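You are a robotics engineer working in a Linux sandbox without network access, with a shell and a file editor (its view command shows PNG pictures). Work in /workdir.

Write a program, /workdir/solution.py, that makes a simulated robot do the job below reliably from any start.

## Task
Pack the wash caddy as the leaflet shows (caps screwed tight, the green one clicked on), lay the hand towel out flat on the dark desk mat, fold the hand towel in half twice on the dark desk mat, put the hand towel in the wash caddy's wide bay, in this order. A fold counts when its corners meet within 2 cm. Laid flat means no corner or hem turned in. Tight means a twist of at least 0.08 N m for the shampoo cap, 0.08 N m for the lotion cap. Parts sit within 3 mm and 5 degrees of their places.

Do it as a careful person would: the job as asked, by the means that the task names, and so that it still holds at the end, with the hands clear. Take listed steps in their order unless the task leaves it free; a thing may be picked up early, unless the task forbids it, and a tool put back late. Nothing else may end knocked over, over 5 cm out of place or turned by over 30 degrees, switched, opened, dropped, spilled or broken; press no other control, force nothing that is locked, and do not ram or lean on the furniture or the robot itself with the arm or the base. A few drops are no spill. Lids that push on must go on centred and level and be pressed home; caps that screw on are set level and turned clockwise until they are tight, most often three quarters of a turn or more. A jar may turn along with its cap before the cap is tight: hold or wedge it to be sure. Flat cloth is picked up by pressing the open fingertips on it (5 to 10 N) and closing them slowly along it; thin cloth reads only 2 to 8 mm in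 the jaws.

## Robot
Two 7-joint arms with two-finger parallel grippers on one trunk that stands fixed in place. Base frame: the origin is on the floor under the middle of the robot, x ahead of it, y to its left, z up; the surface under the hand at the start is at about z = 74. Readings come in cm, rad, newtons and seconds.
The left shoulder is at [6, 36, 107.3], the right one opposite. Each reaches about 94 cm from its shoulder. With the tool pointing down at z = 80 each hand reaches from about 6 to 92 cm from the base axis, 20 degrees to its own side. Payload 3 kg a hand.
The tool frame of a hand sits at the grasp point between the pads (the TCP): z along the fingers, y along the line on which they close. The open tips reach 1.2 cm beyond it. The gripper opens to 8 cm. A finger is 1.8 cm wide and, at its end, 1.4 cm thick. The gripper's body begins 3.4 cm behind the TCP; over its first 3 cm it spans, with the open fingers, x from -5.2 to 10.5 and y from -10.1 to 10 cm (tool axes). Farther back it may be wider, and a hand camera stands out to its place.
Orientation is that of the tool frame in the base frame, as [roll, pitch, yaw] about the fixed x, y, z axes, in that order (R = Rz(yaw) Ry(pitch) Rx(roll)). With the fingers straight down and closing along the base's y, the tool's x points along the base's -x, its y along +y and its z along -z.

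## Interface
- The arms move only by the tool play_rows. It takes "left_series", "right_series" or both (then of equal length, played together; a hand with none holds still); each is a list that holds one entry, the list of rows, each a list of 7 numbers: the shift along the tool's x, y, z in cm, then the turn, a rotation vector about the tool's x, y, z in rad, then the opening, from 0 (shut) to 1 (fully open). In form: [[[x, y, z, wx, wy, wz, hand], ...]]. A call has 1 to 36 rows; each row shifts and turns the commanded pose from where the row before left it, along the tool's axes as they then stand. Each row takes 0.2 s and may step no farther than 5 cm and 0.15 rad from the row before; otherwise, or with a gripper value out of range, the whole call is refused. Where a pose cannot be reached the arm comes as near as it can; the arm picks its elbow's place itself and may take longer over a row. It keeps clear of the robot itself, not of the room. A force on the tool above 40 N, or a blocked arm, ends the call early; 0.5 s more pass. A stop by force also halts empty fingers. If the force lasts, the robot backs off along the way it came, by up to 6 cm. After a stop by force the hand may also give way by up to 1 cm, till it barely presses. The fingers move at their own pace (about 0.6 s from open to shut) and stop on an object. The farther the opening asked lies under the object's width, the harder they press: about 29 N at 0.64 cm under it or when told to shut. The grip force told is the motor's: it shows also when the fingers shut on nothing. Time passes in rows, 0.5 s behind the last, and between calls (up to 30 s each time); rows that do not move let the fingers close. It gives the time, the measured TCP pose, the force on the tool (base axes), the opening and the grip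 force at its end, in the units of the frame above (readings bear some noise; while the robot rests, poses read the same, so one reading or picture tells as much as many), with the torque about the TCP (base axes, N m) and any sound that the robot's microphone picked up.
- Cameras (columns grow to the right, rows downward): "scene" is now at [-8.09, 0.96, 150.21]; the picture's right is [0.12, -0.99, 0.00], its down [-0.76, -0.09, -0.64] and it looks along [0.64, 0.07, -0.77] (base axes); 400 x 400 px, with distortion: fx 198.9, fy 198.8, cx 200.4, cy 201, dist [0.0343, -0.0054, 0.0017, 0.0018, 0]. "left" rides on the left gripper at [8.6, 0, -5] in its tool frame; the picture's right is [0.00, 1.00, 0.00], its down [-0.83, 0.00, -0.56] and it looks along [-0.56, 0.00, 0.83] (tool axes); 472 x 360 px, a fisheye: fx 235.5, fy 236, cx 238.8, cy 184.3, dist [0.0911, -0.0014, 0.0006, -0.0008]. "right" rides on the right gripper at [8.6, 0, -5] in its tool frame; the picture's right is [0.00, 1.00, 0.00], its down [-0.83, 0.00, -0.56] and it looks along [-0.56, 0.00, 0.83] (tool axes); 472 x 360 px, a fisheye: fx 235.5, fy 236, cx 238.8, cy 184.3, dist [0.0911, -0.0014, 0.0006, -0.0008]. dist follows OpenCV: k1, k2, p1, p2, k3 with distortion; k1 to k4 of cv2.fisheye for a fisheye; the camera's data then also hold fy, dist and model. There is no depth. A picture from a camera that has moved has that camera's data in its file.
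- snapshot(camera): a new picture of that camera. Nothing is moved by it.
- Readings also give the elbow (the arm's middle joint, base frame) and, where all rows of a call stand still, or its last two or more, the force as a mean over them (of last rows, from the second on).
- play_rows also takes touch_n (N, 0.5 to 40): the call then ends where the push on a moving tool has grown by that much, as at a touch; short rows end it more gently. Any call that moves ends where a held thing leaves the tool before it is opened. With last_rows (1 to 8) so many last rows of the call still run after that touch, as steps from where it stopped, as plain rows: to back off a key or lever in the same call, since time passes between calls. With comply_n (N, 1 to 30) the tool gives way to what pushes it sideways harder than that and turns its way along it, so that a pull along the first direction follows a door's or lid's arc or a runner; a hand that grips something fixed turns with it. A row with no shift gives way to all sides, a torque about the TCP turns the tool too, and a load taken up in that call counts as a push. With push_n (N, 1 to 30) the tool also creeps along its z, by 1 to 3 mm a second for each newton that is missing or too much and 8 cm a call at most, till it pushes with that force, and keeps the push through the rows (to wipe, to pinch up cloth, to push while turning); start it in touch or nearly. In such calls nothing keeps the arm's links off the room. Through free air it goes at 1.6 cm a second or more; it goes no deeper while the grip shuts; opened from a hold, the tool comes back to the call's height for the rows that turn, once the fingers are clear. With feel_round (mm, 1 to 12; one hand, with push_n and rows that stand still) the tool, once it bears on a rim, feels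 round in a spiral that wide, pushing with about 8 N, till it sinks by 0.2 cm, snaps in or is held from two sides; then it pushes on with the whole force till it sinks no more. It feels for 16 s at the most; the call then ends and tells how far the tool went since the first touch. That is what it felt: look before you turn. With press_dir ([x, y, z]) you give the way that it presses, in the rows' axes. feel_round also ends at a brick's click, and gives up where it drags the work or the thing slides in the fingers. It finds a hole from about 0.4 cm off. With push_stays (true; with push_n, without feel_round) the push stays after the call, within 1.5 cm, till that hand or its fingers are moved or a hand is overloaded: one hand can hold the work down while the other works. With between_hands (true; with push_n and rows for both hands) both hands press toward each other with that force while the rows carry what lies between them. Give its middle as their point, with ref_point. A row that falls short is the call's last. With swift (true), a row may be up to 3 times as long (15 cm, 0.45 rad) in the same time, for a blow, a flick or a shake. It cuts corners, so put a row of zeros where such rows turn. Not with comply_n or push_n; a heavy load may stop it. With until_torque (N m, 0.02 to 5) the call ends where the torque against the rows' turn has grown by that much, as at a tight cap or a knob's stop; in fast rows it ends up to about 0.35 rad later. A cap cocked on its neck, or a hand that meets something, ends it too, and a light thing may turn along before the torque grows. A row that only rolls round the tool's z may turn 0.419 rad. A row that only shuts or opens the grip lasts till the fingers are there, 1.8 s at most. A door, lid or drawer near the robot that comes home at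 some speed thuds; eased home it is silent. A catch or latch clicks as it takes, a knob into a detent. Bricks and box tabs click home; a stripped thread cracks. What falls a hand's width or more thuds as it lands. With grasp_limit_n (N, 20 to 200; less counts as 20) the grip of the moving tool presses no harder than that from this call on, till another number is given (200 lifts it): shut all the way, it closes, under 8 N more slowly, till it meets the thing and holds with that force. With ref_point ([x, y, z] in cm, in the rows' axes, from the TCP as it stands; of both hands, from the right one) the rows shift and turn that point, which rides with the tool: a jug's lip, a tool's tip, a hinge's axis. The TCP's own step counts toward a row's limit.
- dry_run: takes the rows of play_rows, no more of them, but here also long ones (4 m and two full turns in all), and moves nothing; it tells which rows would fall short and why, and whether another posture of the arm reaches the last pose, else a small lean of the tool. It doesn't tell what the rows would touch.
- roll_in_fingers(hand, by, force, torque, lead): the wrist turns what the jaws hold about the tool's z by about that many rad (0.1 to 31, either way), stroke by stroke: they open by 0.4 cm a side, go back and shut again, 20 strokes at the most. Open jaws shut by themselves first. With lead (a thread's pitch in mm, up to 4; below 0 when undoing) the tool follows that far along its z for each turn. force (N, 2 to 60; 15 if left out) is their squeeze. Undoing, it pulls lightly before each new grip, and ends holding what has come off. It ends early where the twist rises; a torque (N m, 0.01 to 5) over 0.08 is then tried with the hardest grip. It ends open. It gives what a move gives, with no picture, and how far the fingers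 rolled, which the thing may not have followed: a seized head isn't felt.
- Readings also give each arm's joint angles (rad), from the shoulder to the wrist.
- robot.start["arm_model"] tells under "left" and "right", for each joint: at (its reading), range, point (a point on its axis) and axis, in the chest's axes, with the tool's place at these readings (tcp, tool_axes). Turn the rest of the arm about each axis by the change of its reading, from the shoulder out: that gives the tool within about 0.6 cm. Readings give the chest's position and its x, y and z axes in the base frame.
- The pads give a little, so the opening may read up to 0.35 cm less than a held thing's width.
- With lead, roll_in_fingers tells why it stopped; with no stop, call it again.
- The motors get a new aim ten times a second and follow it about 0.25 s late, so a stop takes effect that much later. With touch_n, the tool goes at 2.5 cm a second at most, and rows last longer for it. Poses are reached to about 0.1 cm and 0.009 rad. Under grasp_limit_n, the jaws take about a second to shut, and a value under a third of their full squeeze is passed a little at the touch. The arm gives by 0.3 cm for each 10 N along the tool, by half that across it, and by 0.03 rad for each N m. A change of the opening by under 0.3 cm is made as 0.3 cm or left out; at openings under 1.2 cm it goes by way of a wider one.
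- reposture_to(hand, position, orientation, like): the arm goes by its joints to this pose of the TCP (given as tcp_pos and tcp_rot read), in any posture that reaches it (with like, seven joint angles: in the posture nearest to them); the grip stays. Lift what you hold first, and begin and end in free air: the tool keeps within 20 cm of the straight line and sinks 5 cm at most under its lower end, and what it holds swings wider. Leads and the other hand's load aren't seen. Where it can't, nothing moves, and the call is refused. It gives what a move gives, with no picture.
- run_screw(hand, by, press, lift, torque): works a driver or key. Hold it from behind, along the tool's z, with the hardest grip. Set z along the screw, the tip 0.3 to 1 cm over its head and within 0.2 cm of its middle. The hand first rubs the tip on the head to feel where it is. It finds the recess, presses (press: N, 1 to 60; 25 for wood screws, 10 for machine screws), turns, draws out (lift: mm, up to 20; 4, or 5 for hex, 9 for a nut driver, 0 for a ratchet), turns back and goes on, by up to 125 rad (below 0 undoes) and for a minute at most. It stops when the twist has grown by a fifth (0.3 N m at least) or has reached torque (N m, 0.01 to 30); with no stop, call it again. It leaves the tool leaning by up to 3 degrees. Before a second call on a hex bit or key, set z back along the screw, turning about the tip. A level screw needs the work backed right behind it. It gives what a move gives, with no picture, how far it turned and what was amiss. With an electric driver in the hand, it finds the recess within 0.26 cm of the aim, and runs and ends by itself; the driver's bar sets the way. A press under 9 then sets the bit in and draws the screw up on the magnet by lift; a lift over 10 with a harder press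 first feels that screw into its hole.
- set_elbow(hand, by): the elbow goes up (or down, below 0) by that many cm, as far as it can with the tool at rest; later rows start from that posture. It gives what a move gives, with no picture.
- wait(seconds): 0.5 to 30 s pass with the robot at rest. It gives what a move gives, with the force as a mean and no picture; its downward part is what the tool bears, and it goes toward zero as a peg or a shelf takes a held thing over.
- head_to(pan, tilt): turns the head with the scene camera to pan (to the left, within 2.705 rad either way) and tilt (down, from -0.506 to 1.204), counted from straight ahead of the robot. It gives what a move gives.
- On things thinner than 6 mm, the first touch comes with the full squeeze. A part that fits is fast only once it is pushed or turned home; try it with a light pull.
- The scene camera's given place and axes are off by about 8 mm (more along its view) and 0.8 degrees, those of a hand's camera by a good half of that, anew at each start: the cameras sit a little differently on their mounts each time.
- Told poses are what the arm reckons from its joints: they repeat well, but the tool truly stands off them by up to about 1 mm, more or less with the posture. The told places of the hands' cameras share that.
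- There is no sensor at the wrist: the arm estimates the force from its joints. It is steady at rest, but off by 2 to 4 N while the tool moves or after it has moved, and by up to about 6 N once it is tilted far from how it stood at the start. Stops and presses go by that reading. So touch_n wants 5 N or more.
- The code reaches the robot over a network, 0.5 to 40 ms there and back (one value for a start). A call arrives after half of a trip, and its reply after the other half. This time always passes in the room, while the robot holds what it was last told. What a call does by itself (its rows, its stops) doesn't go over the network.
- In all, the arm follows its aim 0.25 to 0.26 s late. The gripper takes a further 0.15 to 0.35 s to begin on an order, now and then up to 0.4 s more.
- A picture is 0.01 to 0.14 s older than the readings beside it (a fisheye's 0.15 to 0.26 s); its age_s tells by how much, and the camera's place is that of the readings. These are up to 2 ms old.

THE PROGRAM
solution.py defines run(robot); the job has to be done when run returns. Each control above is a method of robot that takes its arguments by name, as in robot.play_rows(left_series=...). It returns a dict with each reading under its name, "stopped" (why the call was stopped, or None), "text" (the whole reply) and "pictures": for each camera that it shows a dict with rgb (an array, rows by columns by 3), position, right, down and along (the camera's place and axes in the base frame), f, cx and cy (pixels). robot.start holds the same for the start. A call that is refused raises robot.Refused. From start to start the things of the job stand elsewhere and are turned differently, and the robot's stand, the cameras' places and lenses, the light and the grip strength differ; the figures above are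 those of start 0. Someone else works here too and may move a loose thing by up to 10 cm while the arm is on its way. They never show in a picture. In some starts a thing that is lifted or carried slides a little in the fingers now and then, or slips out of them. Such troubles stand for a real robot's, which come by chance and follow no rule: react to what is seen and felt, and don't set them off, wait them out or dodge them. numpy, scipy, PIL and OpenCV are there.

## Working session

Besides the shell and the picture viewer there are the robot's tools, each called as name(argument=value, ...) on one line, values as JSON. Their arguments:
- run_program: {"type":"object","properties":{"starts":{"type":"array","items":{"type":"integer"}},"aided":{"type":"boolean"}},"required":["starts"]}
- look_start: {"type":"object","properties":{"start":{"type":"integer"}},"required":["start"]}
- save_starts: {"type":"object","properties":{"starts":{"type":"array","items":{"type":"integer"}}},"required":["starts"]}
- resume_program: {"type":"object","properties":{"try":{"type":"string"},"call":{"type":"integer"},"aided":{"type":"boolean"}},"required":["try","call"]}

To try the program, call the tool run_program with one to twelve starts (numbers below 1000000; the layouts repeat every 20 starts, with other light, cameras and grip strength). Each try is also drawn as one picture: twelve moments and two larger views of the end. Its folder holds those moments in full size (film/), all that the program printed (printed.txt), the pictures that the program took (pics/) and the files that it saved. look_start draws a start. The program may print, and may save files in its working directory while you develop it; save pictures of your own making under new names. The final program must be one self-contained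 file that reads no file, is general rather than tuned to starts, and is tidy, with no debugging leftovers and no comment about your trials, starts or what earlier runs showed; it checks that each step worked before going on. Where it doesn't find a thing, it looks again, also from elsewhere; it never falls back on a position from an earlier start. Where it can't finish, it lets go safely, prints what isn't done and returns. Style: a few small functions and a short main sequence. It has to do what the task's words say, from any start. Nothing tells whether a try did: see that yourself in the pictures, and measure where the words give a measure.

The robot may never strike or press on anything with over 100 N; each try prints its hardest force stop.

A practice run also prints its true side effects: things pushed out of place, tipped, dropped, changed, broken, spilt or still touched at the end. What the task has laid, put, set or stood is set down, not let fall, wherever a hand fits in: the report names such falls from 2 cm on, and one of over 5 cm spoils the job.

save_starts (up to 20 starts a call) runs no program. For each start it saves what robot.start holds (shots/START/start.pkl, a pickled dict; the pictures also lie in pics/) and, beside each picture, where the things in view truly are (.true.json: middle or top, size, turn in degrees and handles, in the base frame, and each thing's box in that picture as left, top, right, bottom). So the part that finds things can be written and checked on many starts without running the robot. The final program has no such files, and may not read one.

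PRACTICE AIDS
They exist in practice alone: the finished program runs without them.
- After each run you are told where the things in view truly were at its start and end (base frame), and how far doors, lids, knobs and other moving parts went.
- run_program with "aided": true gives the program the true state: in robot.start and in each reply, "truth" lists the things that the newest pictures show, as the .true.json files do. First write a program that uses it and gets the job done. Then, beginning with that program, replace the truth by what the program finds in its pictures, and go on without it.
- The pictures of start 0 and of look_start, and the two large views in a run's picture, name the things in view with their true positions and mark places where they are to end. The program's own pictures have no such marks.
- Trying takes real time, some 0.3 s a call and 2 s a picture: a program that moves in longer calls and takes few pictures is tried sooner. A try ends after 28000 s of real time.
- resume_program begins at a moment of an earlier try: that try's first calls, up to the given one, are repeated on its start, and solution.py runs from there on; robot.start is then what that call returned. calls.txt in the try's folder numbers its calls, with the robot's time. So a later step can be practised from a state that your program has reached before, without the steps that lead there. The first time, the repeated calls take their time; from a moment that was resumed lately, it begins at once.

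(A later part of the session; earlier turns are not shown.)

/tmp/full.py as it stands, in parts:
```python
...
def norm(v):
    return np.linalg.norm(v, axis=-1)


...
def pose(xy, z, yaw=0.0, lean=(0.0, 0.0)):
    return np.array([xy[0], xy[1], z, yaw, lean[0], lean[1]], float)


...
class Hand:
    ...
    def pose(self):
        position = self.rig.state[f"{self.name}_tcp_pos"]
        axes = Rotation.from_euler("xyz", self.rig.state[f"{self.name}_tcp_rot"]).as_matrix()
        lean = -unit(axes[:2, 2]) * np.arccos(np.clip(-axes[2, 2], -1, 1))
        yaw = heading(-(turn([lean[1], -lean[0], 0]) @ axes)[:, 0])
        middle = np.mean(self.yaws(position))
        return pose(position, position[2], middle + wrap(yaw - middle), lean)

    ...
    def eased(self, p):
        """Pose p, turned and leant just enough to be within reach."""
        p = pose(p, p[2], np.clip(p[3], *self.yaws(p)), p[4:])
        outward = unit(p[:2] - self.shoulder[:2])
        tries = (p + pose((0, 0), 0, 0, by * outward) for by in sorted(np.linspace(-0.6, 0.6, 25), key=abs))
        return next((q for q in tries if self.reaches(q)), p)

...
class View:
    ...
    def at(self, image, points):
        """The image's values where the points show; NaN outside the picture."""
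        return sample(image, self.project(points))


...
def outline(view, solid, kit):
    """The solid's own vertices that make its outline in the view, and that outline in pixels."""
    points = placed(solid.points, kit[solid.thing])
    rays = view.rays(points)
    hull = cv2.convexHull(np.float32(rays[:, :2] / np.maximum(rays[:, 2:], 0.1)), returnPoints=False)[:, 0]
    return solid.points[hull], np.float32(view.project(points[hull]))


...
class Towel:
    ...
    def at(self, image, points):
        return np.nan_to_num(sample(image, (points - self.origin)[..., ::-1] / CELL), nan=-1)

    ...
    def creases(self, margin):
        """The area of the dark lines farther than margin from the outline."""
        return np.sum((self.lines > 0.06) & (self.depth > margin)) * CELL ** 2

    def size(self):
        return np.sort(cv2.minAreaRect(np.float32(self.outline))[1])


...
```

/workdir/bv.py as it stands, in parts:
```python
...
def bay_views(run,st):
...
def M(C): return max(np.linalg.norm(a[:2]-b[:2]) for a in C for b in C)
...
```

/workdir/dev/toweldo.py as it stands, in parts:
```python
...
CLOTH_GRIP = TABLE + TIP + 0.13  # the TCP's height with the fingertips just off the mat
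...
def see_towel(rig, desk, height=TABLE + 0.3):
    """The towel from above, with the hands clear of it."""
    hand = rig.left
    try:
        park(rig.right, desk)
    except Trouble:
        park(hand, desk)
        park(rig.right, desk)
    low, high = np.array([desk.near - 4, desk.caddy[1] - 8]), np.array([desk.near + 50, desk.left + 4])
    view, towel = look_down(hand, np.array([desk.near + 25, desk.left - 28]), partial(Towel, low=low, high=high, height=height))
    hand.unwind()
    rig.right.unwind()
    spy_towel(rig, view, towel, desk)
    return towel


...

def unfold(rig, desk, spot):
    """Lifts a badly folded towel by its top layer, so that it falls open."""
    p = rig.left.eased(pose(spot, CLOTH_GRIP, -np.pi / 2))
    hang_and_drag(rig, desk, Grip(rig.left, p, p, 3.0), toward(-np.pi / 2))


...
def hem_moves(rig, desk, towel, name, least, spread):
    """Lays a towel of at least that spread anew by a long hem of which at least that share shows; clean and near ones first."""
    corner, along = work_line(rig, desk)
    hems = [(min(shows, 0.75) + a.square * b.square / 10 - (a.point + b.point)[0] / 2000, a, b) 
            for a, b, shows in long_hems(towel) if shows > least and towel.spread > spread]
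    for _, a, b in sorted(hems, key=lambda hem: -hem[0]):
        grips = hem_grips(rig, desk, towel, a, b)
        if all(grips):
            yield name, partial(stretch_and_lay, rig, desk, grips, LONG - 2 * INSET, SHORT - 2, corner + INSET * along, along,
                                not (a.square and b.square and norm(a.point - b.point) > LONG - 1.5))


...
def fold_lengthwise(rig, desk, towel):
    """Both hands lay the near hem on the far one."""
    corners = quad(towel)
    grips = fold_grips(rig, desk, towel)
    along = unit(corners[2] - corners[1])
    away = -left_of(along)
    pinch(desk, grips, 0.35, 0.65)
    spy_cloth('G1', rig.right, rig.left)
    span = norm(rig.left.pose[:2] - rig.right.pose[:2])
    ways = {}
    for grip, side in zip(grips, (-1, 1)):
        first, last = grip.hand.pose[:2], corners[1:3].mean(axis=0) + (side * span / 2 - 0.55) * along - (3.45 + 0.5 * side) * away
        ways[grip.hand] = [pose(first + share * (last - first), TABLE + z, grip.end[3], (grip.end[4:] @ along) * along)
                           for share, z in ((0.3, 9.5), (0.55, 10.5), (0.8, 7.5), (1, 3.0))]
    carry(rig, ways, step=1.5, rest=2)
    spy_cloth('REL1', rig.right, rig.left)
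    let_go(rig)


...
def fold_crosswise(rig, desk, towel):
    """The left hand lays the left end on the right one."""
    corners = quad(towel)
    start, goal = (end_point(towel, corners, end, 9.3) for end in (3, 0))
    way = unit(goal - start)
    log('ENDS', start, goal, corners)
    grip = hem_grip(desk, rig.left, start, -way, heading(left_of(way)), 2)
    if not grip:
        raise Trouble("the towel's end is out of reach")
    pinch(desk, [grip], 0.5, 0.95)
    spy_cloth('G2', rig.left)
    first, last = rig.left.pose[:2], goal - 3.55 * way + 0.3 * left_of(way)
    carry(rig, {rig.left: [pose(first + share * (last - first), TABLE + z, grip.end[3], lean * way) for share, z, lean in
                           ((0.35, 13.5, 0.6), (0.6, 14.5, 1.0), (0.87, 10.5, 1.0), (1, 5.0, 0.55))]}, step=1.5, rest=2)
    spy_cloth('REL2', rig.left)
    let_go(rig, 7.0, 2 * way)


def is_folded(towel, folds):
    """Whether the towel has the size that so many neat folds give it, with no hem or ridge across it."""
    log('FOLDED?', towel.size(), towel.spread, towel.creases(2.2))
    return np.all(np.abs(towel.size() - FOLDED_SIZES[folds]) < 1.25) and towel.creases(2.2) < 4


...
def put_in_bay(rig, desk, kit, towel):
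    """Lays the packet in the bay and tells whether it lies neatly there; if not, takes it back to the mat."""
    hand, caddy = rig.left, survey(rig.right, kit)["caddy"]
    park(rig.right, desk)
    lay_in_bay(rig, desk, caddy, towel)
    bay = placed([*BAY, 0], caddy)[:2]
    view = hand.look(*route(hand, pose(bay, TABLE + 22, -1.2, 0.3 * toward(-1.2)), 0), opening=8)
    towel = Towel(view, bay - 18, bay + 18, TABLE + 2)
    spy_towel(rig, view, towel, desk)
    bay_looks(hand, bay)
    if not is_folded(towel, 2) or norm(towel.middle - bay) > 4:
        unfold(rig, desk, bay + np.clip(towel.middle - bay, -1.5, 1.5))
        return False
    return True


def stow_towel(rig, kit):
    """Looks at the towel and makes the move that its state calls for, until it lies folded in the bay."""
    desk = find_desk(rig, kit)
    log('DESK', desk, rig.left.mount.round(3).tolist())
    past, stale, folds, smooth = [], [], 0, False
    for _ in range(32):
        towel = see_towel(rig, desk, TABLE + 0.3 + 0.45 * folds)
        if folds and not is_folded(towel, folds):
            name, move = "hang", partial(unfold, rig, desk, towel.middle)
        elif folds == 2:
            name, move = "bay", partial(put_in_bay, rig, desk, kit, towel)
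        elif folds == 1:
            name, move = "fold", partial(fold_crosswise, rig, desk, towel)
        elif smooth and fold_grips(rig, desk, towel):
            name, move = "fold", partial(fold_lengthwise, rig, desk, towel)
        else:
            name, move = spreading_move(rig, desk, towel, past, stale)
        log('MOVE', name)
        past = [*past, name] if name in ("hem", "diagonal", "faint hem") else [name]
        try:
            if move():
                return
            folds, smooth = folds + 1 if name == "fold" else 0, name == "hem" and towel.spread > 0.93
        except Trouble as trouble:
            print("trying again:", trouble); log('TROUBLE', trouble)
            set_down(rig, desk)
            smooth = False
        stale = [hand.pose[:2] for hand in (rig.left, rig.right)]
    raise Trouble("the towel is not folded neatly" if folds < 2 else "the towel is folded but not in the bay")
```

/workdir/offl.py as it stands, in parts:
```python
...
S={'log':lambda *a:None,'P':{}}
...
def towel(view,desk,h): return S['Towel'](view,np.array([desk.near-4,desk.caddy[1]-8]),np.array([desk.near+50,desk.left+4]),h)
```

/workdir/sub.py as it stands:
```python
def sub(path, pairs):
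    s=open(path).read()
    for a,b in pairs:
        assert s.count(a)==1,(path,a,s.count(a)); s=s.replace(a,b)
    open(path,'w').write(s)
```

```bash
cd /workdir; cat dev/towelsee.py dev/dbg.py dev/mf.py dev/mt.py build.py bv.py th.py
```

```text
# ---------------------------------------------------------------- finding the mat and the towel

LONG, SHORT = 41.7, 27.5  # the towel's sides
CELL = 0.2  # the spacing of a view from above

Tip = namedtuple("Tip", "point inward angle square")  # square: a clean corner of the cloth


def towel_middle(view):
    places = grid((60, 10), 60, 1.0)
    cloth = share_seen([view], [view.mask("orange")], places, [TABLE + 2])
    lit = np.nan_to_num(view.at(view.hsv[..., 2], level(places, TABLE + 2)))
    score, middle = peak(gaussian_filter(cloth * lit, 5), places)
    return middle if score > 0.2 * np.median(view.hsv[..., 2]) else None


def rough_mat_corner(view, middle):
    """The mat's near left corner: where it first turns bright on the way out from the towel."""
    steps, across = np.arange(0, 55, 0.25), np.arange(-14, 14, 1.0)
    corner = []
    for way in np.array([(-1, 0), (0, 1)]):
        points = level(middle + steps[:, None, None] * way + across[:, None] * left_of(way), TABLE)
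        light = np.median(np.nan_to_num(view.at(view.rgb[..., 2], points)), axis=1)
        rise = light[6:] - light[:-6]
        if rise.max() < 0.3 * np.median(light[:60]):
            raise Trouble("cannot see the edge of the mat")
        corner.append(middle + steps[3 + np.argmax(rise)] * way)
    return np.array([corner[0][0], corner[1][1]])


def fit_mat(views, corner):
    """Fits the mat's near and left edges, and the camera's errors with them; gives their corner."""
    edge = np.array([(0, -y, 0) for y in range(2, 60)] + [(x, 0, 0) for x in range(2, 38)], float)
    outward = np.where(edge[:, :1] > 0, (0, 1, 0), (-1, 0, 0))
    start = values = np.r_[views[0].mount, corner, TABLE, 0]

    def misfit(values):
        return np.concatenate([np.sum((view.project(placed(points, values[8:]), values[:8]) - edges) * normals, axis=1)
                               for view, points, normals, edges in marks])

    for width in (20, 12, 6, 3):
        marks = []
        for view in views:
            here, out, along = (view.project(placed(edge + 0.1 * way, values[8:])) for way in (0, outward, np.cross(outward, (0, 0, 1))))
            normals = left_of(unit(along - here))
            normals *= np.sign(np.sum(normals * (out - here), axis=1))[:, None]
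            edges, found = colour_edges(view, "dark", here, normals, width)
            marks.append((view, edge[found], normals[found], edges[found]))
        values = robust_fit(misfit, values, start, np.r_[MOUNT_SLACK, 2, 2, 0, 0.05], width / 6)
        views[0].mount[:] = values[:8]
    return values[8:10]


class Towel:
    """The towel as a view from above shows it within a box of the table: outline, tips and dark lines."""

    def __init__(self, view, low, high, height=TABLE + 0.3):
        places = grid((low + high) / 2, np.max(high - low) / 2, CELL)
        self.origin = places[0, 0]
        orange, hue, light = (np.nan_to_num(view.at(image, level(places, height)))
                              for image in (view.contrast("orange"), view.mask("orange"), view.rgb[..., 0]))
        inside = (hue > 0.5) & np.all((places > low) & (places < high), axis=-1)
        if inside.sum() * CELL ** 2 < 60:
            raise Trouble("cannot see the towel")
        cloth = np.uint8(inside & (orange > 0.4 * np.median(orange[inside])))
        contour = max(cv2.findContours(cloth, cv2.RETR_EXTERNAL, cv2.CHAIN_APPROX_NONE)[0], key=cv2.contourArea)
        cloth = cv2.fillPoly(np.zeros_like(cloth), [contour], 1)
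        self.depth = cv2.distanceTransform(cloth, cv2.DIST_L2, 5) * CELL - cv2.distanceTransform(1 - cloth, cv2.DIST_L2, 5) * CELL
        self.spread = cloth.sum() * CELL ** 2 / (LONG * SHORT)
        self.middle = places[cloth > 0].mean(axis=0)
        light = gaussian_filter(light, 0.8)
        self.lines = (1 - light / np.maximum(cv2.morphologyEx(light, cv2.MORPH_CLOSE, np.ones((9, 9))), 1)) * (self.depth > 0.7)
        self.outline = self.even(self.origin + gaussian_filter(contour[:, 0, ::-1] * CELL, (1, 0), mode="wrap"))
        self.tips = list(self.find_tips())

    @staticmethod
    def even(ring):
        """The ring, anticlockwise and in steps of one cell."""
        ring = ring if cv2.contourArea(np.float32(ring), oriented=True) > 0 else ring[::-1]
        run = np.r_[0, np.cumsum(norm(np.diff(ring, axis=0)))]
        return np.transpose([np.interp(np.arange(0, run[-1], CELL), run, axis) for axis in ring.T])

    def find_tips(self, reach=20):
        ring = self.outline
        back, ahead = unit(np.roll(ring, reach, axis=0) - ring), unit(np.roll(ring, -reach, axis=0) - ring)
        angles = (heading(back.T) - heading(ahead.T)) % (2 * np.pi)
        for i in np.flatnonzero((angles == minimum_filter1d(angles, 2 * reach, mode="wrap")) & (angles < 2.3)):
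            (a, b), (c, d) = (ring.take(i + side * np.array([9, 30]), axis=0, mode="wrap") for side in (-1, 1))
            square = abs(unit(b - a) @ unit(d - c)) < 0.3
            apex = a + (b - a) * (left_of(d - c) @ (c - a)) / (left_of(d - c) @ (b - a)) if square else ring[i]
            square = square and norm(apex - ring[i]) < 0.9
            yield Tip(apex if square else ring[i], unit(back[i] + ahead[i]), angles[i], square)

    def at(self, image, points):
        return np.nan_to_num(sample(image, (points - self.origin)[..., ::-1] / CELL), nan=-1)

    def edge_between(self, a, b):
        """The share of the way from a to b along which an edge of the cloth shows, outlined or as a dark line."""
        points = np.linspace(a, b, 80)[6:-6, None] + np.arange(-1.4, 1.5, CELL)[:, None] * left_of(unit(b - a))
        line = uniform_filter(self.at(self.lines, points), (5, 1)).max(axis=1) > 0.035
        depth = self.at(self.depth, points)
        return np.mean(line | ((depth.min(axis=1) < 0) & (depth.max(axis=1) > 0)))

    def creases(self, margin):
        """The area of the dark lines farther than margin from the outline."""
        return np.sum((self.lines > 0.06) & (self.depth > margin)) * CELL ** 2

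    def size(self):
        return np.sort(cv2.minAreaRect(np.float32(self.outline))[1])


import time as _time, json as _json
_LOG = []
def log(*a):
    s = ' '.join(str(np.round(x, 2).tolist()) if isinstance(x, (np.ndarray, float, np.floating)) else str(x) for x in a)
    with open('log.txt', 'a') as f: f.write(s + '\n')
_LAY = LAYOUTS
def layout(robot):
    return int(np.argmin([np.abs(np.array(l) - robot.start['left_tcp_pos']).sum() for l in _LAY]))
class Spy:
    def __init__(s, r): s._r = r; s.start = r.start; s.Refused = r.Refused; s.n = 0; s.t0 = _time.time(); s.truth = {t['name']: t for t in r.start.get('truth', [])}
    def __getattr__(s, name):
        def f(**kw):
            r = getattr(s._r, name)(**kw); s.n += 1
            if name == "snapshot":
                s.truth.update({t['name']: t for t in r.get('truth', [])}); log(f'  #{s.n} snap', kw['camera']); return r
            hs = [h for h in ('left', 'right') if h + '_series' in kw or kw.get('hand') == h]
            o = {k: (np.round(v, 2).tolist() if not isinstance(v, str) else v) for k, v in kw.items() if not k.endswith('series') and k != 'hand'}
            if 't' not in r: log(f'  #{s.n}', name, r['text']); return r
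            known = tuple(['t:', 'left_', 'right_', 'chest', 'head', 'left joints', 'right joints'])
            extra = [l for l in r['text'].split('\n') if not l.startswith(known)]
            log(f'  #{s.n} t={r["t"]} r={_time.time()-s.t0:.0f}', '' if name == 'play_rows' else name, o or '', *[f'{h[0]}:p{r[h+"_tcp_pos"]} F{r[h+"_ft_force"]} g{r[h+"_finger_gap"]} q{np.round(r[h+"_joint angles"],1).tolist()}' for h in hs], *[e[:300] for e in extra])
            return r
        return f
NAMES={('bottle','pink'):'shampoo bottle',('bottle','green'):'mist bottle',('bottle','blue'):'lotion bottle',('cap','pink'):'shampoo cap',('cap','green'):'mist cap',('cap','blue'):'lotion cap'}
def spy_kit(hand, kit):
    T = hand.rig.robot.truth; out = {}
    for k, v in kit.items():
        n = 'wash caddy' if k == 'caddy' else NAMES[k]
        t = np.zeros(2) if n not in T else np.array(T[n]['centre'][:2]) + ([0, -9.75] if k == 'caddy' else 0)
        out[k if k == 'caddy' else k[0][0] + k[1][0]] = np.r_[v[:2] - t, v[2:3 if k[0] == 'cap' else 4]].round(2).tolist()
    log('KIT', out, hand.mount.round(3).tolist())
def spy(hand, what, thing, p):
    T = hand.rig.robot.truth
    if T:
        hand.rig.robot.snapshot(camera=hand.name); log('SPY', what, thing, p, T[NAMES[thing]]['centre'], T[NAMES['bottle', thing[1]]]['centre'])
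def draw(v,T,c,r=34,px=0.25):
    g=grid(c,r,px); im=np.stack([np.nan_to_num(v.at(v.rgb[...,k],level(g,74.3))) for k in (2,1,0)],-1); im=np.uint8(np.clip(im[::-1,::-1],0,255)).copy()
    P=lambda p:(int(len(g)-1-(p[1]-g[0,0,1])/px),int(len(g)-1-(p[0]-g[0,0,0])/px))
    if T is None: return im
    im[T.at(T.lines,g)[::-1,::-1]>0.06]=(255,0,0)
    for t in T.tips: cv2.circle(im,P(t.point),4,(0,255,0) if t.square else (0,0,255),1); cv2.line(im,P(t.point),P(t.point+3*t.inward),(255,255,255),1)
    for a,b in combinations(T.tips,2):
        d=norm(a.point-b.point)
        if 34<d<44.5 and T.edge_between(a.point,b.point)>0.45: cv2.putText(im,f'{d:.0f}/{T.edge_between(a.point,b.point):.2f}',P((a.point+b.point)/2+[0,8]),0,.4,(255,255,0),1)
    cv2.putText(im,f'{T.spread:.2f} {T.size().round(1)} c{T.creases(1.0):.1f} {T.creases(2.2):.1f}',(4,len(g)-6),0,.45,(255,255,255),1)
    return im
_NT = [0]
def spy_towel(rig, view, towel, desk):
    _NT[0] += 1
    c = desk.caddy + [0, 30.5] if towel.middle[1] > desk.caddy[1] else towel.middle
    cv2.imwrite(f'top{_NT[0]:02d}.png', draw(view, towel, c))
    t = rig.robot.truth.get('hand towel', {})
    log('LEAF', rig.robot.truth.get('wash caddy leaflet', {}).get('centre'), rig.robot.truth.get('wash caddy', {}).get('centre'))
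    log('TOP', _NT[0], round(towel.spread, 2), [(x.point.round(1).tolist(), int(x.square)) for x in towel.tips], t.get('own_corners'), t.get('lies_open'))
def spy_cloth(tag, *hands):
    for h in hands:
        if h.rig.robot.truth: h.rig.robot.snapshot(camera=h.name)
    log(tag, [h.pose.round(2).tolist() for h in hands], hands[0].rig.robot.truth.get('hand towel', {}).get('own_corners'))

def bay_looks(hand, bay):
    if not hand.rig.robot.truth: return
    for yaw, lean, dz in ((-1.2, 0.59, 14), (0.5, 0.1, 12)):
        p = pose((0, 0), 0, yaw, lean * toward(yaw))
        p[:3] = np.r_[bay - [10.5, 7.5], TABLE + 2] - tool_axes(p) @ (np.array([8.6, 0, -5]) + (dz + 9) * np.array([-0.56, 0, 0.83]))
        p[2] = max(p[2], TABLE + 17)
        with suppress(Trouble):
            hand.look(*route(hand, p, 0), opening=8)
            log('CLOOK', 'bay', hand.rig.robot.truth.get('hand towel', {}).get('own_corners'))
_run, _is_folded = run, is_folded
_FORCE = [None]
def is_folded(towel, folds):
    ok = _is_folded(towel, folds)
    stage = 3 if abs(towel.origin[0] - towel.middle[0]) < 22 and towel.depth.shape[0] < 200 else folds
    if _FORCE[0] == stage:
        _FORCE[0] = None; log('FORCED', stage, ok); return False
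    return ok
def run(robot):
    _FORCE[0] = VARIANT.get(layout(robot))
    log('P', {}); _run(Spy(robot))
def run(robot):
    rig = Rig(Spy(robot))
    c = rig.robot.truth['wash caddy']['centre']
    kit = {'caddy': np.array([c[0], c[1] - 9.75, CADDY_FLOOR, 0])}
    globals()['survey'] = lambda hand, k: kit
    log('P', {})
    try:
        stow_towel(rig, kit)
    except Trouble as t:
        log('GIVE UP', t); print('give up', t)
import sys, pickle
L=[pickle.load(open(f'/workdir/shots/{i}/start.pkl','rb'))['left_tcp_pos'] for i in range(20)]
open('/workdir/solution.py','w').write('\n\n'.join(open(f'/workdir/dev/{n}.py').read().replace('LAYOUTS',str(L)).strip('\n')+'\n' for n in sys.argv[1:]))
# bay views: bv.py run/start[/n] ...
import sys,re,glob,json,ast,cv2,numpy as np
from offl import S,load
def bay_views(run,st):
    d=f'/workdir/runs/{run}_start{st}'; L=open(d+'/log.txt').read().split('\n'); pics=[f for f in sorted(glob.glob(d+'/pics/*.png')) if '/000_' not in f]; k=-1; rel=False; out=[]
    for l in L:
        if ' snap ' in l: k+=1
        if l.startswith('DESK'): v=[float(x) for x in re.findall(r'-?\d+\.\d*',l)]; desk=S['Desk'](v[0],v[1],np.array(v[2:4])); mount=np.array(v[4:])
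        if l.startswith('REL3'): rel=True
        if l.startswith('TOP') and rel:
            rel=False; m=re.search(r'(\[\[[-\d., \[\]]*\]\]) ([\d.]+)$',l)
            if not m or k>=len(pics): continue
            C=np.array(ast.literal_eval(m.group(1)))
            if C[:,1].mean()<desk.caddy[1]: out.append((S['View'](load(pics[k]),mount),desk.caddy-[0,9.9],C,[S['View'](load(p),mount) for p in pics[k+1:k+3]]))
    return out
def M(C): return max(np.linalg.norm(a[:2]-b[:2]) for a in C for b in C)
if __name__=='__main__':
    ims=[]
    for a in sys.argv[1:]:
        run,st,*n=a.split('/'); v,bay,C,_=bay_views(run,st)[int(n[0]) if n else -1]
        T=S['Towel'](v,bay-18,bay+18,76); g=S['grid'](bay,16,0.1)[:,45:-45]
        im=np.stack([np.nan_to_num(v.at(v.rgb[...,k],S['level'](g,76))) for k in (2,1,0)],-1); im=np.uint8(np.clip(im*200/np.percentile(im[...,2],80),0,255))
        im2=im.copy(); im2[(T.at(T.lines,g)>0.06)&(T.at(T.depth,g)>2.2)]=(255,0,0)
        im=np.hstack([im[::-1,::-1],im2[::-1,::-1]]).copy()
        cv2.putText(im,f'{a} M{M(C):.1f} {T.size().round(1)} c{T.creases(2.2):.1f}',(4,14),0,.5,(0,255,0),1); ims.append(im)
    while len(ims)%3: ims.append(ims[0]*0)
    cv2.imwrite('/workdir/v/a.png',np.vstack([np.hstack(ims[i:i+3]) for i in range(0,len(ims),3)]))
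from offl import *
def M(C): return max(np.linalg.norm(a[:2]-b[:2]) for a in C for b in C)
for name,desk,st in stages(*sys.argv[1:]):
    out=[]
    for s in (1,2,3):
        if s not in st: continue
        v,C=st[s]
        if s==3 and C[:,1].mean()>desk.caddy[1]: continue
        try:
            if s<3: T=towel(v,desk,74.3+.45*s)
            else: bay=desk.caddy-[0,9.9]; T=S['Towel'](v,bay-18,bay+18,76)
        except Exception as e: print(e); continue
        m=M(C) if s>1 else max(np.linalg.norm(C[0,:2]-C[1,:2]),np.linalg.norm(C[2,:2]-C[3,:2]))
        out.append(f'{s}: M{m:4.1f} {f(T.size())} sp{T.spread:.3f} c{T.creases(1.2):4.1f},{T.creases(1.7):4.1f},{T.creases(2.2):4.1f}')
    print(name,' | '.join(out))
```

```bash
cd /workdir; cat > bq.py <<'E'
import sys,glob,re,numpy as np
from bv import *
rows=[]
for run in sys.argv[1:]:
    for d in sorted(glob.glob(f'runs/{run}_start*')):
        st=d.split('start')[1]
        try: vs=bay_views(run,st)
        except Exception as e: print(run,st,e); continue
        for n,(v,bay,C,_) in enumerate(vs):
            try: T=S['Towel'](v,bay-18,bay+18,76)
            except Exception as e: continue
            g=S['grid'](bay,18,0.2)
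            L=(T.at(T.lines,g)>0.06)&(T.at(T.depth,g)>2.2)
            x=g[...,0]-T.outline[:,0].min()
            prof=[np.sum(L&(x>=a)&(x<a+2))*0.04 for a in range(2,20,2)]
            rows.append((M(C),f'{run}/{st}/{n} M{M(C):.1f} size{T.size().round(1)} c{T.creases(2.2):.1f} prof{np.round(prof,1).tolist()} mid{(T.middle-bay).round(1)}'))
for r in sorted(rows): print(r[1])
E
python3 bq.py 026 027 028 2>&1 | tail -70
```

```text
028/99/2 M0.6 size[15.1 20.7] c0.6 prof[0.0, 0.0, 0.0, 0.0, 0.4, 0.1, 0.1, 0.0, 0.0] mid[-1.3 -0.2]
026/59/0 M0.9 size[14.8 20.8] c0.0 prof[0.0, 0.0, 0.0, 0.0, 0.0, 0.0, 0.0, 0.0, 0.0] mid[-0.5 -0.2]
026/46/0 M0.9 size[14.3 21.5] c0.1 prof[0.0, 0.0, 0.0, 0.0, 0.0, 0.1, 0.0, 0.0, 0.0] mid[-0.8  0.4]
026/57/0 M1.0 size[14.2 20.6] c0.7 prof[0.0, 0.0, 0.0, 0.0, 0.2, 0.4, 0.0, 0.0, 0.0] mid[-0.5  0.1]
026/49/0 M1.1 size[14.3 21.1] c0.0 prof[0.0, 0.0, 0.0, 0.0, 0.0, 0.0, 0.0, 0.0, 0.0] mid[-0.6  0.7]
028/82/0 M1.1 size[15.2 22.7] c0.0 prof[0.0, 0.0, 0.0, 0.0, 0.0, 0.0, 0.0, 0.0, 0.0] mid[0.1 1.6]
026/51/0 M1.1 size[14.3 21. ] c0.0 prof[0.0, 0.0, 0.0, 0.0, 0.0, 0.0, 0.0, 0.0, 0.0] mid[-0.5  0.7]
028/99/0 M1.1 size[15.2 20.8] c7.4 prof[0.0, 0.0, 0.0, 0.0, 1.3, 6.1, 0.0, 0.0, 0.0] mid[-2.  -0.3]
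026/53/0 M1.1 size[14.4 21.2] c0.4 prof[0.0, 0.0, 0.0, 0.0, 0.1, 0.4, 0.0, 0.0, 0.0] mid[-0.6  0.2]
028/80/0 M1.1 size[15.2 22.8] c0.0 prof[0.0, 0.0, 0.0, 0.0, 0.0, 0.0, 0.0, 0.0, 0.0] mid[0.1 1.2]
028/89/0 M1.1 size[14.2 20.8] c0.0 prof[0.0, 0.0, 0.0, 0.0, 0.0, 0.0, 0.0, 0.0, 0.0] mid[-1.2 -0.6]
028/86/0 M1.2 size[14.4 21.4] c0.0 prof[0.0, 0.0, 0.0, 0.0, 0.0, 0.0, 0.0, 0.0, 0.0] mid[ 0.4 -0.2]
028/82/1 M1.2 size[15.2 23.1] c0.3 prof[0.3, 0.0, 0.0, 0.0, 0.0, 0.0, 0.0, 0.0, 0.0] mid[-0.1  0.9]
026/40/0 M1.3 size[14.7 20.7] c0.0 prof[0.0, 0.0, 0.0, 0.0, 0.0, 0.0, 0.0, 0.0, 0.0] mid[-1.3  0.3]
028/81/0 M1.3 size[14.8 21.1] c0.0 prof[0.0, 0.0, 0.0, 0.0, 0.0, 0.0, 0.0, 0.0, 0.0] mid[-0.6  0.3]
028/84/0 M1.3 size[14.2 21.2] c0.0 prof[0.0, 0.0, 0.0, 0.0, 0.0, 0.0, 0.0, 0.0, 0.0] mid[-0.8 -0.5]
026/45/0 M1.4 size[14.3 21.2] c0.0 prof[0.0, 0.0, 0.0, 0.0, 0.0, 0.0, 0.0, 0.0, 0.0] mid[-1.3 -0.3]
028/87/0 M1.5 size[14.4 20.8] c0.0 prof[0.0, 0.0, 0.0, 0.0, 0.0, 0.0, 0.0, 0.0, 0.0] mid[-1.3 -0. ]
028/83/1 M1.5 size[15.2 20.9] c1.4 prof[0.0, 0.2, 0.0, 0.0, 0.0, 0.0, 0.0, 0.6, 0.6] mid[-0.7  0.1]
028/99/1 M1.5 size[15.2 20. ] c10.5 prof[0.0, 0.0, 0.0, 1.6, 6.4, 2.5, 0.0, 0.0, 0.0] mid[-0.8 -0.4]
027/73/0 M1.5 size[16.1 19.5] c11.2 prof[0.0, 0.0, 0.0, 2.1, 9.1, 0.0, 0.0, 0.0, 0.0] mid[-1.6  0.4]
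028/88/0 M1.6 size[15.1 20.9] c0.0 prof[0.0, 0.0, 0.0, 0.0, 0.0, 0.0, 0.0, 0.0, 0.0] mid[-0.4 -0.2]
027/60/0 M1.6 size[14.5 20.8] c0.2 prof[0.0, 0.0, 0.0, 0.0, 0.0, 0.1, 0.1, 0.0, 0.0] mid[-0.3  0.3]
027/69/0 M1.6 size[14.4 20.6] c5.8 prof[0.0, 0.0, 0.0, 0.2, 3.5, 2.0, 0.0, 0.0, 0.0] mid[-0.4  0.3]
028/93/0 M1.6 size[15.6 22. ] c0.1 prof[0.0, 0.0, 0.0, 0.0, 0.0, 0.0, 0.1, 0.0, 0.0] mid[-0.1  0.9]
028/83/0 M1.7 size[16.2 20.2] c7.4 prof[0.0, 0.0, 0.0, 0.0, 0.4, 6.9, 0.0, 0.0, 0.0] mid[-2.3 -0.6]
028/98/0 M1.8 size[15.3 20.5] c0.0 prof[0.0, 0.0, 0.0, 0.0, 0.0, 0.0, 0.0, 0.0, 0.0] mid[-0.9  0.2]
028/93/1 M1.8 size[15.9 21.8] c4.3 prof[4.3, 0.0, 0.0, 0.0, 0.0, 0.0, 0.0, 0.0, 0.0] mid[-1.1  0.8]
027/63/0 M1.9 size[15.8 17.6] c7.6 prof[0.0, 0.0, 0.0, 2.8, 4.8, 0.0, 0.0, 0.0, 0.0] mid[-1.6  0.2]
026/50/0 M1.9 size[15.4 20.6] c0.0 prof[0.0, 0.0, 0.0, 0.0, 0.0, 0.0, 0.0, 0.0, 0.0] mid[-0.1  0.1]
027/65/0 M2.1 size[16.3 17.5] c8.5 prof[0.0, 0.0, 4.8, 3.7, 0.0, 0.0, 0.0, 0.0, 0.0] mid[-0.3  0.7]
026/41/0 M2.6 size[15.2 21. ] c0.0 prof[0.0, 0.0, 0.0, 0.0, 0.0, 0.0, 0.0, 0.0, 0.0] mid[-1.1  0.7]
026/52/0 M2.6 size[14.6 21.2] c0.0 prof[0.0, 0.0, 0.0, 0.0, 0.0, 0.0, 0.0, 0.0, 0.0] mid[0.2 0.5]
027/71/0 M3.6 size[15.2 21.1] c6.3 prof[2.5, 0.0, 0.0, 0.0, 1.3, 1.1, 1.3, 0.0, 0.0] mid[-1.   0.8]
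027/77/0 M3.9 size[15.6 22.3] c16.4 prof[9.7, 2.3, 0.0, 0.0, 0.0, 0.1, 4.3, 0.0, 0.0] mid[0.1 0.8]
027/66/0 M5.0 size[15.4 17.5] c2.5 prof[1.1, 0.0, 0.0, 0.0, 1.4, 0.0, 0.0, 0.0, 0.0] mid[-2.2  0.3]
027/61/0 M5.1 size[16.5 22.1] c18.0 prof[6.2, 4.4, 0.0, 0.1, 2.9, 4.0, 0.3, 0.0, 0.0] mid[-0.7  0.7]
027/79/0 M5.3 size[17.2 19. ] c22.3 prof[9.8, 0.5, 0.0, 1.3, 10.4, 0.2, 0.0, 0.0, 0.0] mid[ 0.4 -0.9]
027/72/0 M7.7 size[14.7 22.4] c21.9 prof[6.4, 4.7, 0.0, 0.4, 4.2, 4.6, 1.4, 0.0, 0.0] mid[-1.6 -0.9]
026/43/0 M9.0 size[15.1 20.6] c6.2 prof[0.0, 0.0, 0.0, 0.0, 0.0, 5.0, 1.2, 0.0, 0.0] mid[-2.   0.1]
027/70/0 M9.7 size[15.2 22.2] c23.0 prof[2.1, 7.1, 4.2, 0.0, 0.1, 2.2, 7.0, 0.3, 0.0] mid[ 0.5 -0.5]
```

```bash
cd /workdir; cat se.py; python3 se.py 028; python3 sq.py 028 | cut -c1-420
```

```text
# corner errors (lateral, along; rel. D) of every fold sequence: se.py RUN...
import sys,glob,re,numpy as np,ast
def f(v): return '('+','.join(f'{x:4.1f}' for x in v)+')'
def M(C): return max(np.linalg.norm(a[:2]-b[:2]) for a in C for b in C)
A={1:[],2:[],3:[],'ch':[]}
for run in sys.argv[1:]:
  for d in sorted(glob.glob(f'/workdir/runs/{run}_start*'),key=lambda d:int(d.split('start')[1])):
    stage=0; out=[]; comb=False
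    for l in open(d+'/log.txt').read().split('\n'):
        if l.startswith('PINCH'): gap=l[6:]
        if l.startswith('G1'):
            if out: print(d.split('_')[-1][5:],' | '.join(out)); out=[]
            c=C[:,:2]-C[:,:2].mean(0); o=np.argsort(np.arctan2(c[:,1],c[:,0])); F=C[o][:,:2]; al=(F[2]-F[1])/np.linalg.norm(F[2]-F[1]); R=np.array([[al[1],-al[0]],al])
        if l.startswith('H3'): comb=True
        if l.startswith('REL'): stage=int(l[3]); stage=0 if stage==3 and not comb else stage; comb=False
        if l.startswith('TOP'):
            m=re.search(r'(\[\[[-\d., \[\]]*\]\]) ([\d.]+)$',l)
            if not m: continue
            C=np.array(ast.literal_eval(m.group(1)))
            if stage==1: K=C[o]; e=np.r_[R@(K[0]-K[1])[:2],R@(K[3]-K[2])[:2]]; out.append('R'+f(e[:2])+'L'+f(e[2:])); A[1].append(e)
            if stage>1:
                K=C[o]; Q=R if stage==2 else np.array([[0,-1],[1,0]]); e=np.concatenate([Q@(K[i]-K[1])[:2] for i in (0,3,2)])
                out.append(gap+''.join(f(x) for x in e.reshape(3,2))+f' M{M(K):.1f}'); A[stage].append(e)
                if stage==3: A['ch'].append(e-e2)
                e2=e
            stage=0
    print(d.split('_')[-1][5:],' | '.join(out))
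for k,e in A.items(): e=np.array(e); print(k,len(e),'mean',f(e.mean(0)),'sd',f(e.std(0)))
80 R( 0.0,-0.2)L( 0.1,-1.1) | [0.67]( 0.2,-0.3)( 1.1, 0.2)( 1.0, 0.4) M1.1 | [1.84](-0.2, 0.1)( 0.5, 1.0)( 0.3, 1.0) M1.1
81 R(-0.1, 0.0)L(-0.0,-0.9) | [0.71](-0.1,-0.1)( 1.2,-0.0)( 1.0, 0.6) M1.3
81 R(-0.4,-0.1)L( 0.5,-1.0) | [0.68](-0.3,-0.1)( 0.5,-0.4)( 0.1,-0.5) M0.9 | [1.7](-0.4,-0.3)(-0.1,-0.6)( 0.6, 0.5) M1.3
82 R(-0.3,-0.4)L( 0.2,-1.2) | [0.68](-0.2,-0.4)( 0.6,-0.3)( 0.3,-0.3) M0.8 | [1.81](-0.3,-0.2)(-0.1,-0.5)(-0.9,-0.6) M1.1
82 R( 0.1, 0.3)L(-0.0,-0.8) | [0.7]( 0.8, 0.2)( 0.8, 0.1)( 0.7, 0.6) M0.9 | [1.77]( 0.6, 0.0)(-0.1,-0.3)( 0.2, 0.9) M1.2
83 R( 0.5, 0.2)L(-0.3,-0.6) | [0.82]( 0.9, 0.2)( 1.4, 0.2)( 1.6, 1.4) M2.1 | [1.71]( 0.3, 0.0)( 0.3, 0.0)( 0.6, 1.6) M1.7
83 R(-0.8,-0.7)L( 0.4,-1.5) | [0.72](-0.2,-0.8)( 0.5,-0.3)( 0.3,-0.4) M0.9 | [1.79](-0.2,-0.1)(-0.2, 0.3)( 0.8, 1.0) M1.5
84 R(-0.6,-0.3)L(-0.0,-0.7) | [0.86](-0.4,-0.2)( 0.6,-0.2)( 0.7, 1.1) M1.6 | [1.87](-0.3, 0.1)(-0.2,-0.5)(-0.5, 0.8) M1.3
86 R(-0.3,-0.3)L( 0.5,-0.8) | [0.73](-0.0,-0.3)( 0.7,-0.1)( 0.6, 0.2) M0.8 | [1.71](-0.1, 0.3)( 0.0, 1.0)(-0.5, 1.1) M1.2
87 R(-0.2,-0.0)L(-0.3,-0.5) | [0.85]( 0.1,-0.1)( 0.9,-0.8)( 1.1, 0.7) M1.5 | [1.66]( 0.3, 0.1)( 0.0,-0.6)( 0.4, 0.8) M1.5
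88 R( 0.6, 0.1)L(-0.2,-0.7) | [0.82]( 0.8, 0.1)( 1.1,-0.6)( 1.3, 0.7) M1.5 | [2.02]( 0.2, 0.0)( 0.3,-0.4)( 0.8, 1.1) M1.6
89 R(-0.0,-0.2)L( 0.1,-1.2) | [0.65]( 0.3,-0.2)( 0.8,-0.5)( 0.8, 0.5) M1.0 | [1.71](-0.1, 0.0)(-0.3,-0.6)(-0.6, 0.5) M1.1
93 R( 0.7, 0.2)L(-0.2,-0.7) | [0.78]( 0.9, 0.2)( 1.0,-0.3)( 1.1,-0.0) M1.1 | [1.92]( 0.5,-0.2)(-0.3,-0.9)( 0.8, 0.3) M1.6
93 R(-0.0, 0.3)L( 0.1,-0.4) | [0.81]( 0.3, 0.3)( 0.7, 0.3)( 0.9, 1.4) M1.6 | [1.89](-0.4, 0.5)(-0.8, 0.1)(-1.2, 1.4) M1.8
98 R( 0.4,-0.1)L( 0.3,-1.0) | [0.68]( 0.5,-0.2)( 1.3, 0.2)( 1.0, 0.7) M1.3 | [1.98]( 0.0,-0.1)( 1.3, 1.1)( 1.0, 1.4) M1.8
99 R(-0.1,-0.2)L(-0.3,-1.1) | [0.71](-0.1,-0.2)( 0.7,-0.3)( 0.7, 0.6) M1.1 | [1.85](-0.1,-0.2)( 0.4,-0.5)(-0.5, 0.1) M1.1
99 R(-0.1,-0.0)L( 0.4,-1.0) | [0.71]( 0.0,-0.1)( 0.5,-0.5)( 0.0,-0.1) M0.7 | [2.02](-0.2,-0.2)( 0.0,-0.7)(-1.4,-0.5) M1.5
99 R(-0.7,-0.4)L( 0.0,-1.3) | [0.76](-0.2,-0.4)( 0.6,-0.3)( 0.3,-0.3) M0.8 | [1.93](-0.2,-0.4)( 0.0,-0.6)( 0.0,-0.3) M0.6
1 18 mean (-0.1,-0.1, 0.1,-0.9) sd ( 0.4, 0.3, 0.3, 0.3)
2 18 mean ( 0.2,-0.1, 0.8,-0.2, 0.7, 0.4) sd ( 0.4, 0.3, 0.3, 0.3, 0.4, 0.6)
3 17 mean (-0.0,-0.0, 0.0,-0.2,-0.0, 0.7) sd ( 0.3, 0.2, 0.4, 0.6, 0.7, 0.6)
ch 17 mean (-0.2, 0.1,-0.8, 0.1,-0.7, 0.3) sd ( 0.3, 0.3, 0.3, 0.5, 0.7, 0.5)
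80 1:t(.24) 2:d(.6) 3:h(.61) 4:f(.86) 5:h(.83) 6:h(1.03) 7:F(1.03) g[0.41,0.39] {14.37x43.17 0.51 0.0 M1.1} 8:F(.51) g[0.67] {15.0x21.2 0.27 0.0 M1.1} 9:B(.27) g[1.84] {14.78x20.59 0.25 0.08 M1.1}

81 1:t(.24) 2:d(.7) 3:h(.57) 4:h(1.0) 5:F(1.02) g[0.41,0.41] {14.26x42.72 0.51 0.0 M0.9} 6:F(.51) g[0.71] {15.12x21.67 0.27 0.0 M1.3} <FORCED 2 True> 7:t(.27) 8:t(.35) 9:d(.48) 10:h(.6) 11:h(1.01) 12:F(1.02) g[0.54,0.39] {14.11x42.93 0.51 0.0 M1.1} 13:F(.51) g[0.68] {14.6x21.6 0.26 0.0 M0.9} 14:B(.26) g[1.7] {14.82x21.28 0.25 0.0 M1.3}

82 1:t(.24) 2:d(.53) 3:h(.61) 4:h(1.01) 5:F(1.02) g[0.4,0.55] {14.31x42.84 0.51 0.0 M1.2} 6:F(.51) g[0.68] {14.74x21.26 0.27 0.0 M0.8} 7:B(.27) g[1.81] {14.2x20.6 0.25 0.0 M1.1} <FORCED 3 True> 9:f(.45) 10:t(.49) 11:d(.62) 12:f(.59) 13:t(.51) 14:d(.44) 15:h(.62) 16:h(1.01) 17:F(1.02) g[0.42,0.4] {14.46x43.2 0.51 0.0 M0.8} 18:F(.51) g[0.7] {14.85x20.86 0.26 0.0 M0.9} 19:B(.26) g[1.63] <TROUBLE the pinch missed the low

83 1:t(.24) 2:d(.38) 3:f(.48) 4:h(.84) 5:h(.93) 6:h(.99) 7:F(1.03) g[0.58,0.55] {14.56x43.2 0.51 0.0 M0.7} 8:F(.51) g[0.82] {15.38x21.28 0.28 0.0 M2.1} 9:B(.28) g[1.71] {16.21x20.26 0.24 7.12 M1.7} 11:f(.36) 12:t(.4) 13:d(.51) 14:t(.38) 15:d(.61) <TROUBLE stopped in row 3 (left hand): the held thing lef> 16:t(.61) 17:d(.52) 18:h(.58) 19:h(1.02) 20:F(1.02) g[0.42,0.42] {14.35x43.42 0.51 0.0 M1.6} 21:F(.51) g[0.72] {14

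84 1:t(.24) 2:d(.54) 3:h(.63) 4:h(1.01) 5:F(1.01) g[0.47,0.43] {14.22x42.8 0.5 0.0 M0.7} 6:F(.5) g[0.86] {14.82x21.79 0.27 0.0 M1.6} 7:B(.27) g[1.87] {14.28x21.24 0.26 0.0 M1.3}

86 1:t(.24) 2:d(.45) 3:h(.56) 4:f(.81) 5:h(1.0) 6:h(.89) 7:h(.85) 8:t(.88) 9:d(.44) 10:h(.62) 11:h(1.01) 12:F(1.02) g[0.56,0.41] {14.69x43.08 0.51 0.0 M0.9} 13:F(.51) g[0.73] {14.97x21.29 0.27 0.0 M0.8} 14:B(.27) g[1.71] {14.47x21.31 0.25 0.0 M1.2}

87 1:t(.24) 2:d(.49) 3:f(.62) 4:h(1.0) 5:F(1.02) g[0.59,0.41] {14.15x42.64 0.51 0.0 M0.6} 6:F(.51) g[0.85] {15.17x21.88 0.28 0.0 M1.5} 7:B(.28) g[1.66] {14.4x20.68 0.25 0.0 M1.5}

88 1:t(.24) 2:d(.54) 3:h(.59) 4:h(1.01) 5:F(1.02) g[0.43,0.43] {14.53x43.07 0.51 0.0 M0.7} 6:F(.51) g[0.97] <TROUBLE the pinch got too little or too much cloth> {14.68x42.27 0.5 0.2 M0.7} 7:F(.5) g[0.82] {14.98x21.8 0.28 0.0 M1.5} 8:B(.28) g[2.02] {15.09x20.91 0.26 0.0 M1.6}

89 <TROUBLE ('cap', 'blue') has moved> 1:t(.24) 2:d(.5) 3:h(.63) 4:h(1.0) <SNAG stopped in row 3 (left hand): the force on the tool> <SNAG stopped in row 8 (left hand): the force on the tool> 5:F(1.02) g[0.42,0.42] {14.36x42.96 0.51 0.0 M1.2} 6:F(.51) g[0.65] {14.8x21.88 0.27 0.0 M1.0} 7:B(.27) g[1.71] {14.23x20.83 0.25 0.0 M1.1}

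93 1:t(.24) 2:d(.43) 3:h(.61) 4:h(1.02) 5:F(1.04) g[0.42,0.42] {14.37x43.12 0.51 0.0 M0.8} 6:F(.51) g[0.78] {15.13x21.08 0.27 0.0 M1.1} 7:B(.27) g[1.92] {14.84x21.06 0.26 2.16 M1.6} <FORCED 3 True> 9:f(.37) <TROUBLE stopped in row 7 (right hand): the held thing le> 10:t(.35) 11:t(.46) 12:d(.42) 13:h(.62) <SNAG stopped in row 7 (left hand): the force on the tool> 14:h(1.02) 15:F(1.04) g[0.42,0.42] {14.44x42.92 0.52 0.

98 1:t(.24) 2:d(.49) 3:h(.62) 4:h(1.02) 5:F(1.02) g[0.43,0.43] {14.34x43.01 0.51 0.0 M1.0} 6:F(.51) g[0.68] {15.09x21.35 0.27 0.04 M1.3} 7:B(.27) g[1.98] {15.34x20.54 0.26 0.0 M1.8}

99 1:t(.24) 2:d(.51) 3:h(.62) 4:h(1.03) 5:F(1.02) g[0.46,0.46] {14.62x42.88 0.51 0.0 M1.1} 6:F(.51) g[0.71] {15.06x21.6 0.28 0.0 M1.1} 7:B(.28) g[1.85] {15.14x20.75 0.25 7.24 M1.1} <TROUBLE stopped in row 3 (left hand): the held thing lef> {4.8x20.8 0.08 0.0 M1.1} 9:t(.08) <TROUBLE the pinch got too little or too much cloth> {4.6x20.8 0.08 0.0 M1.1} 10:t(.08) 11:t(.34) 12:t(.46) 13:d(.37) 14:h(.63) 15:h(1.02) 16:F(1.
```

```bash
cd /workdir; cp dev/toweldo.py dev/toweldo_028.py; cat > /tmp/e.py <<'E'
from sub import sub
sub('dev/toweldo.py', [
("(side * span / 2 - 0.55) * along", "(side * span / 2 - 0.72) * along"),
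("goal - 3.55 * way", "goal - 3.25 * way"),
("low, high = np.array([desk.near - 4, desk.caddy[1] - 8])", "low, high = np.array([desk.near - 4, desk.caddy[1] - 20])"),
('''def unfold(rig, desk, spot):
    """Lifts a badly folded towel by its top layer, so that it falls open."""
    p = rig.left.eased(pose(spot, CLOTH_GRIP, -np.pi / 2))
''', '''def unfold(rig, desk, towel):
    """Lifts a badly folded towel off the mat or out of the bay by its top layer, so that it falls open."""
    spot = np.maximum(towel.middle, [0, desk.caddy[1] + 3])
    if towel.middle[1] < desk.caddy[1]:
        spot = np.clip(spot * [1, 0] + [0, towel.middle[1]], desk.caddy - [1.5, 11], desk.caddy + [1.5, -8])
    p = rig.left.eased(pose(spot, CLOTH_GRIP, -np.pi / 2))
'''),
('''    """Lays the packet in the bay and tells whether it lies neatly there; if not, takes it back to the mat."""''',
 '''    """Lays the packet in the bay and tells whether it lies neatly there."""'''),
('''    if not is_folded(towel, 2) or norm(towel.middle - bay) > 4:
        unfold(rig, desk, bay + np.clip(towel.middle - bay, -1.5, 1.5))
        return False
    return True
''', '''    return is_folded(towel, 2) and norm(towel.middle - bay) < 4
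'''),
('''        if folds and not is_folded(towel, folds):
            name, move = "hang", partial(unfold, rig, desk, towel.middle)
''', '''        if towel.middle[1] < desk.caddy[1] + 3 or (folds and not is_folded(towel, folds)):
            name, move = "hang", partial(unfold, rig, desk, towel)
'''),
("/ 2000, a, b) \n", "/ 2000, a, b)\n"),
])
sub('dev/toweldo.py', [
('''    spot = np.maximum(towel.middle, [0, desk.caddy[1] + 3])
    if towel.middle[1] < desk.caddy[1]:
        spot = np.clip(spot * [1, 0] + [0, towel.middle[1]], desk.caddy - [1.5, 11], desk.caddy + [1.5, -8])
    p = rig.left.eased(pose(spot, CLOTH_GRIP, -np.pi / 2))
''','''    spot = towel.middle - desk.caddy
    spot = np.clip(spot, (-1.5, -11), (1.5, -8)) if spot[1] < 0 else (spot[0], max(spot[1], 3))  # clear of the caddy's rim
    p = rig.left.eased(pose(desk.caddy + spot, CLOTH_GRIP, -np.pi / 2))
''')])
E
PYTHONDONTWRITEBYTECODE=1 python3 - < /tmp/e.py; cat offl.py; grep -n "TOP 8\|TOP 9\|MOVE\|TROUBLE" runs/028_start99/log.txt | cut -c1-200 | sed -n 10,30p
```

```text
# offline access to the towel views of a run
import sys,re,glob,json,ast,cv2,numpy as np
S={'log':lambda *a:None,'P':{}}
for m in 'base kitsee kitdo towelsee toweldo'.split(): exec(compile(open(f'/workdir/dev/{m}.py').read(),m,'exec'),S)
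def load(f):
    x=json.load(open(f[:-4]+'.json')); x={k:(np.array(v) if isinstance(v,list) else v) for k,v in x.items()}; x['rgb']=cv2.imread(f)[:,:,::-1].copy(); return x
def f(v): return '('+','.join(f'{x:4.1f}' for x in v)+')'
def stages(*runs):
    """name, desk, {stage: (view, true corners in the order near right, far right, far left, near left)}"""
    for run in runs:
      for d in sorted(glob.glob(f'/workdir/runs/{run}_start*'),key=lambda d:int(d.split('start')[1])):
        L=open(d+'/log.txt').read().split('\n'); pics=[f for f in sorted(glob.glob(d+'/pics/*.png')) if '/000_' not in f]; k=-1; out={}; st=None; n=0
        for l in L:
            if ' snap ' in l: k+=1
            if l.startswith('DESK'): v=[float(x) for x in re.findall(r'-?\d+\.\d*',l)]; desk=S['Desk'](v[0],v[1],np.array(v[2:4])); mount=np.array(v[4:])
            if l.startswith('TOP'):
                m=re.search(r'(\[\[[-\d., \[\]]*\]\]) ([\d.]+)$',l)
                if not m: continue
                last=(pics[k],np.array(ast.literal_eval(m.group(1))))
                if st and st not in out: out[st]=last
                st=None
            if l.startswith('G1'): c=last[1][:,:2]-last[1][:,:2].mean(0); o=np.argsort(np.arctan2(c[:,1],c[:,0])); out={0:last}
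            if l.startswith('REL'): st=int(l[3])
            if l.startswith('CLOOK') and '[[' in l: n+=1; out[f'c{n}']=(pics[k],np.array(ast.literal_eval(l[l.index('[['):])))
        if out: yield d.split('/')[-1].replace('_start','/'),desk,{s:(S['View'](load(p),mount),C[o]) for s,(p,C) in out.items()}
def towel(view,desk,h): return S['Towel'](view,np.array([desk.near-4,desk.caddy[1]-8]),np.array([desk.near+50,desk.left+4]),h)
295:MOVE fold
315:MOVE bay
346:TOP 8 0.25 [([48.9, -30.7], 1), ([67.9, -28.4], 1), ([67.2, -14.5], 1), ([46.6, -16.5], 1)] [[48.8, -30.4, 76.0], [49.4, -29.5, 77.1], [49.3, -30.0, 74.9], [49.1, -29.9, 75.5]] 0.25
357:TROUBLE stopped in row 3 (left hand): the held thing left the tool; the commanded pose is now the measured one
365:TOP 9 0.08 [([47.8, -19.8], 0), ([68.5, -19.5], 0)] [[48.6, -30.0, 76.0], [49.3, -29.1, 77.1], [49.1, -29.6, 74.9], [49.0, -29.5, 75.5]] 0.25
367:MOVE hang
374:TROUBLE the pinch got too little or too much cloth
384:MOVE hang
399:MOVES ['hang', 'hang', 'hang', 'hang', 'hang', 'hang']
400:MOVE hang
415:MOVES ['hang', 'hang', 'hang', 'hang', 'hang']
416:MOVE hang
431:MOVES ['diagonal', 'diagonal', 'faint hem', 'hang', 'hang', 'hang', 'hang', 'hang', 'hang']
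432:MOVE diagonal
455:MOVES ['hem', 'diagonal', 'faint hem', 'hang', 'hang', 'hang', 'hang', 'hang']
456:MOVE hem
479:MOVES ['hem', 'diagonal', 'diagonal', 'faint hem', 'hang', 'hang', 'hang', 'hang', 'hang']
480:MOVE hem
503:MOVE fold
531:MOVE fold
551:MOVE bay
```

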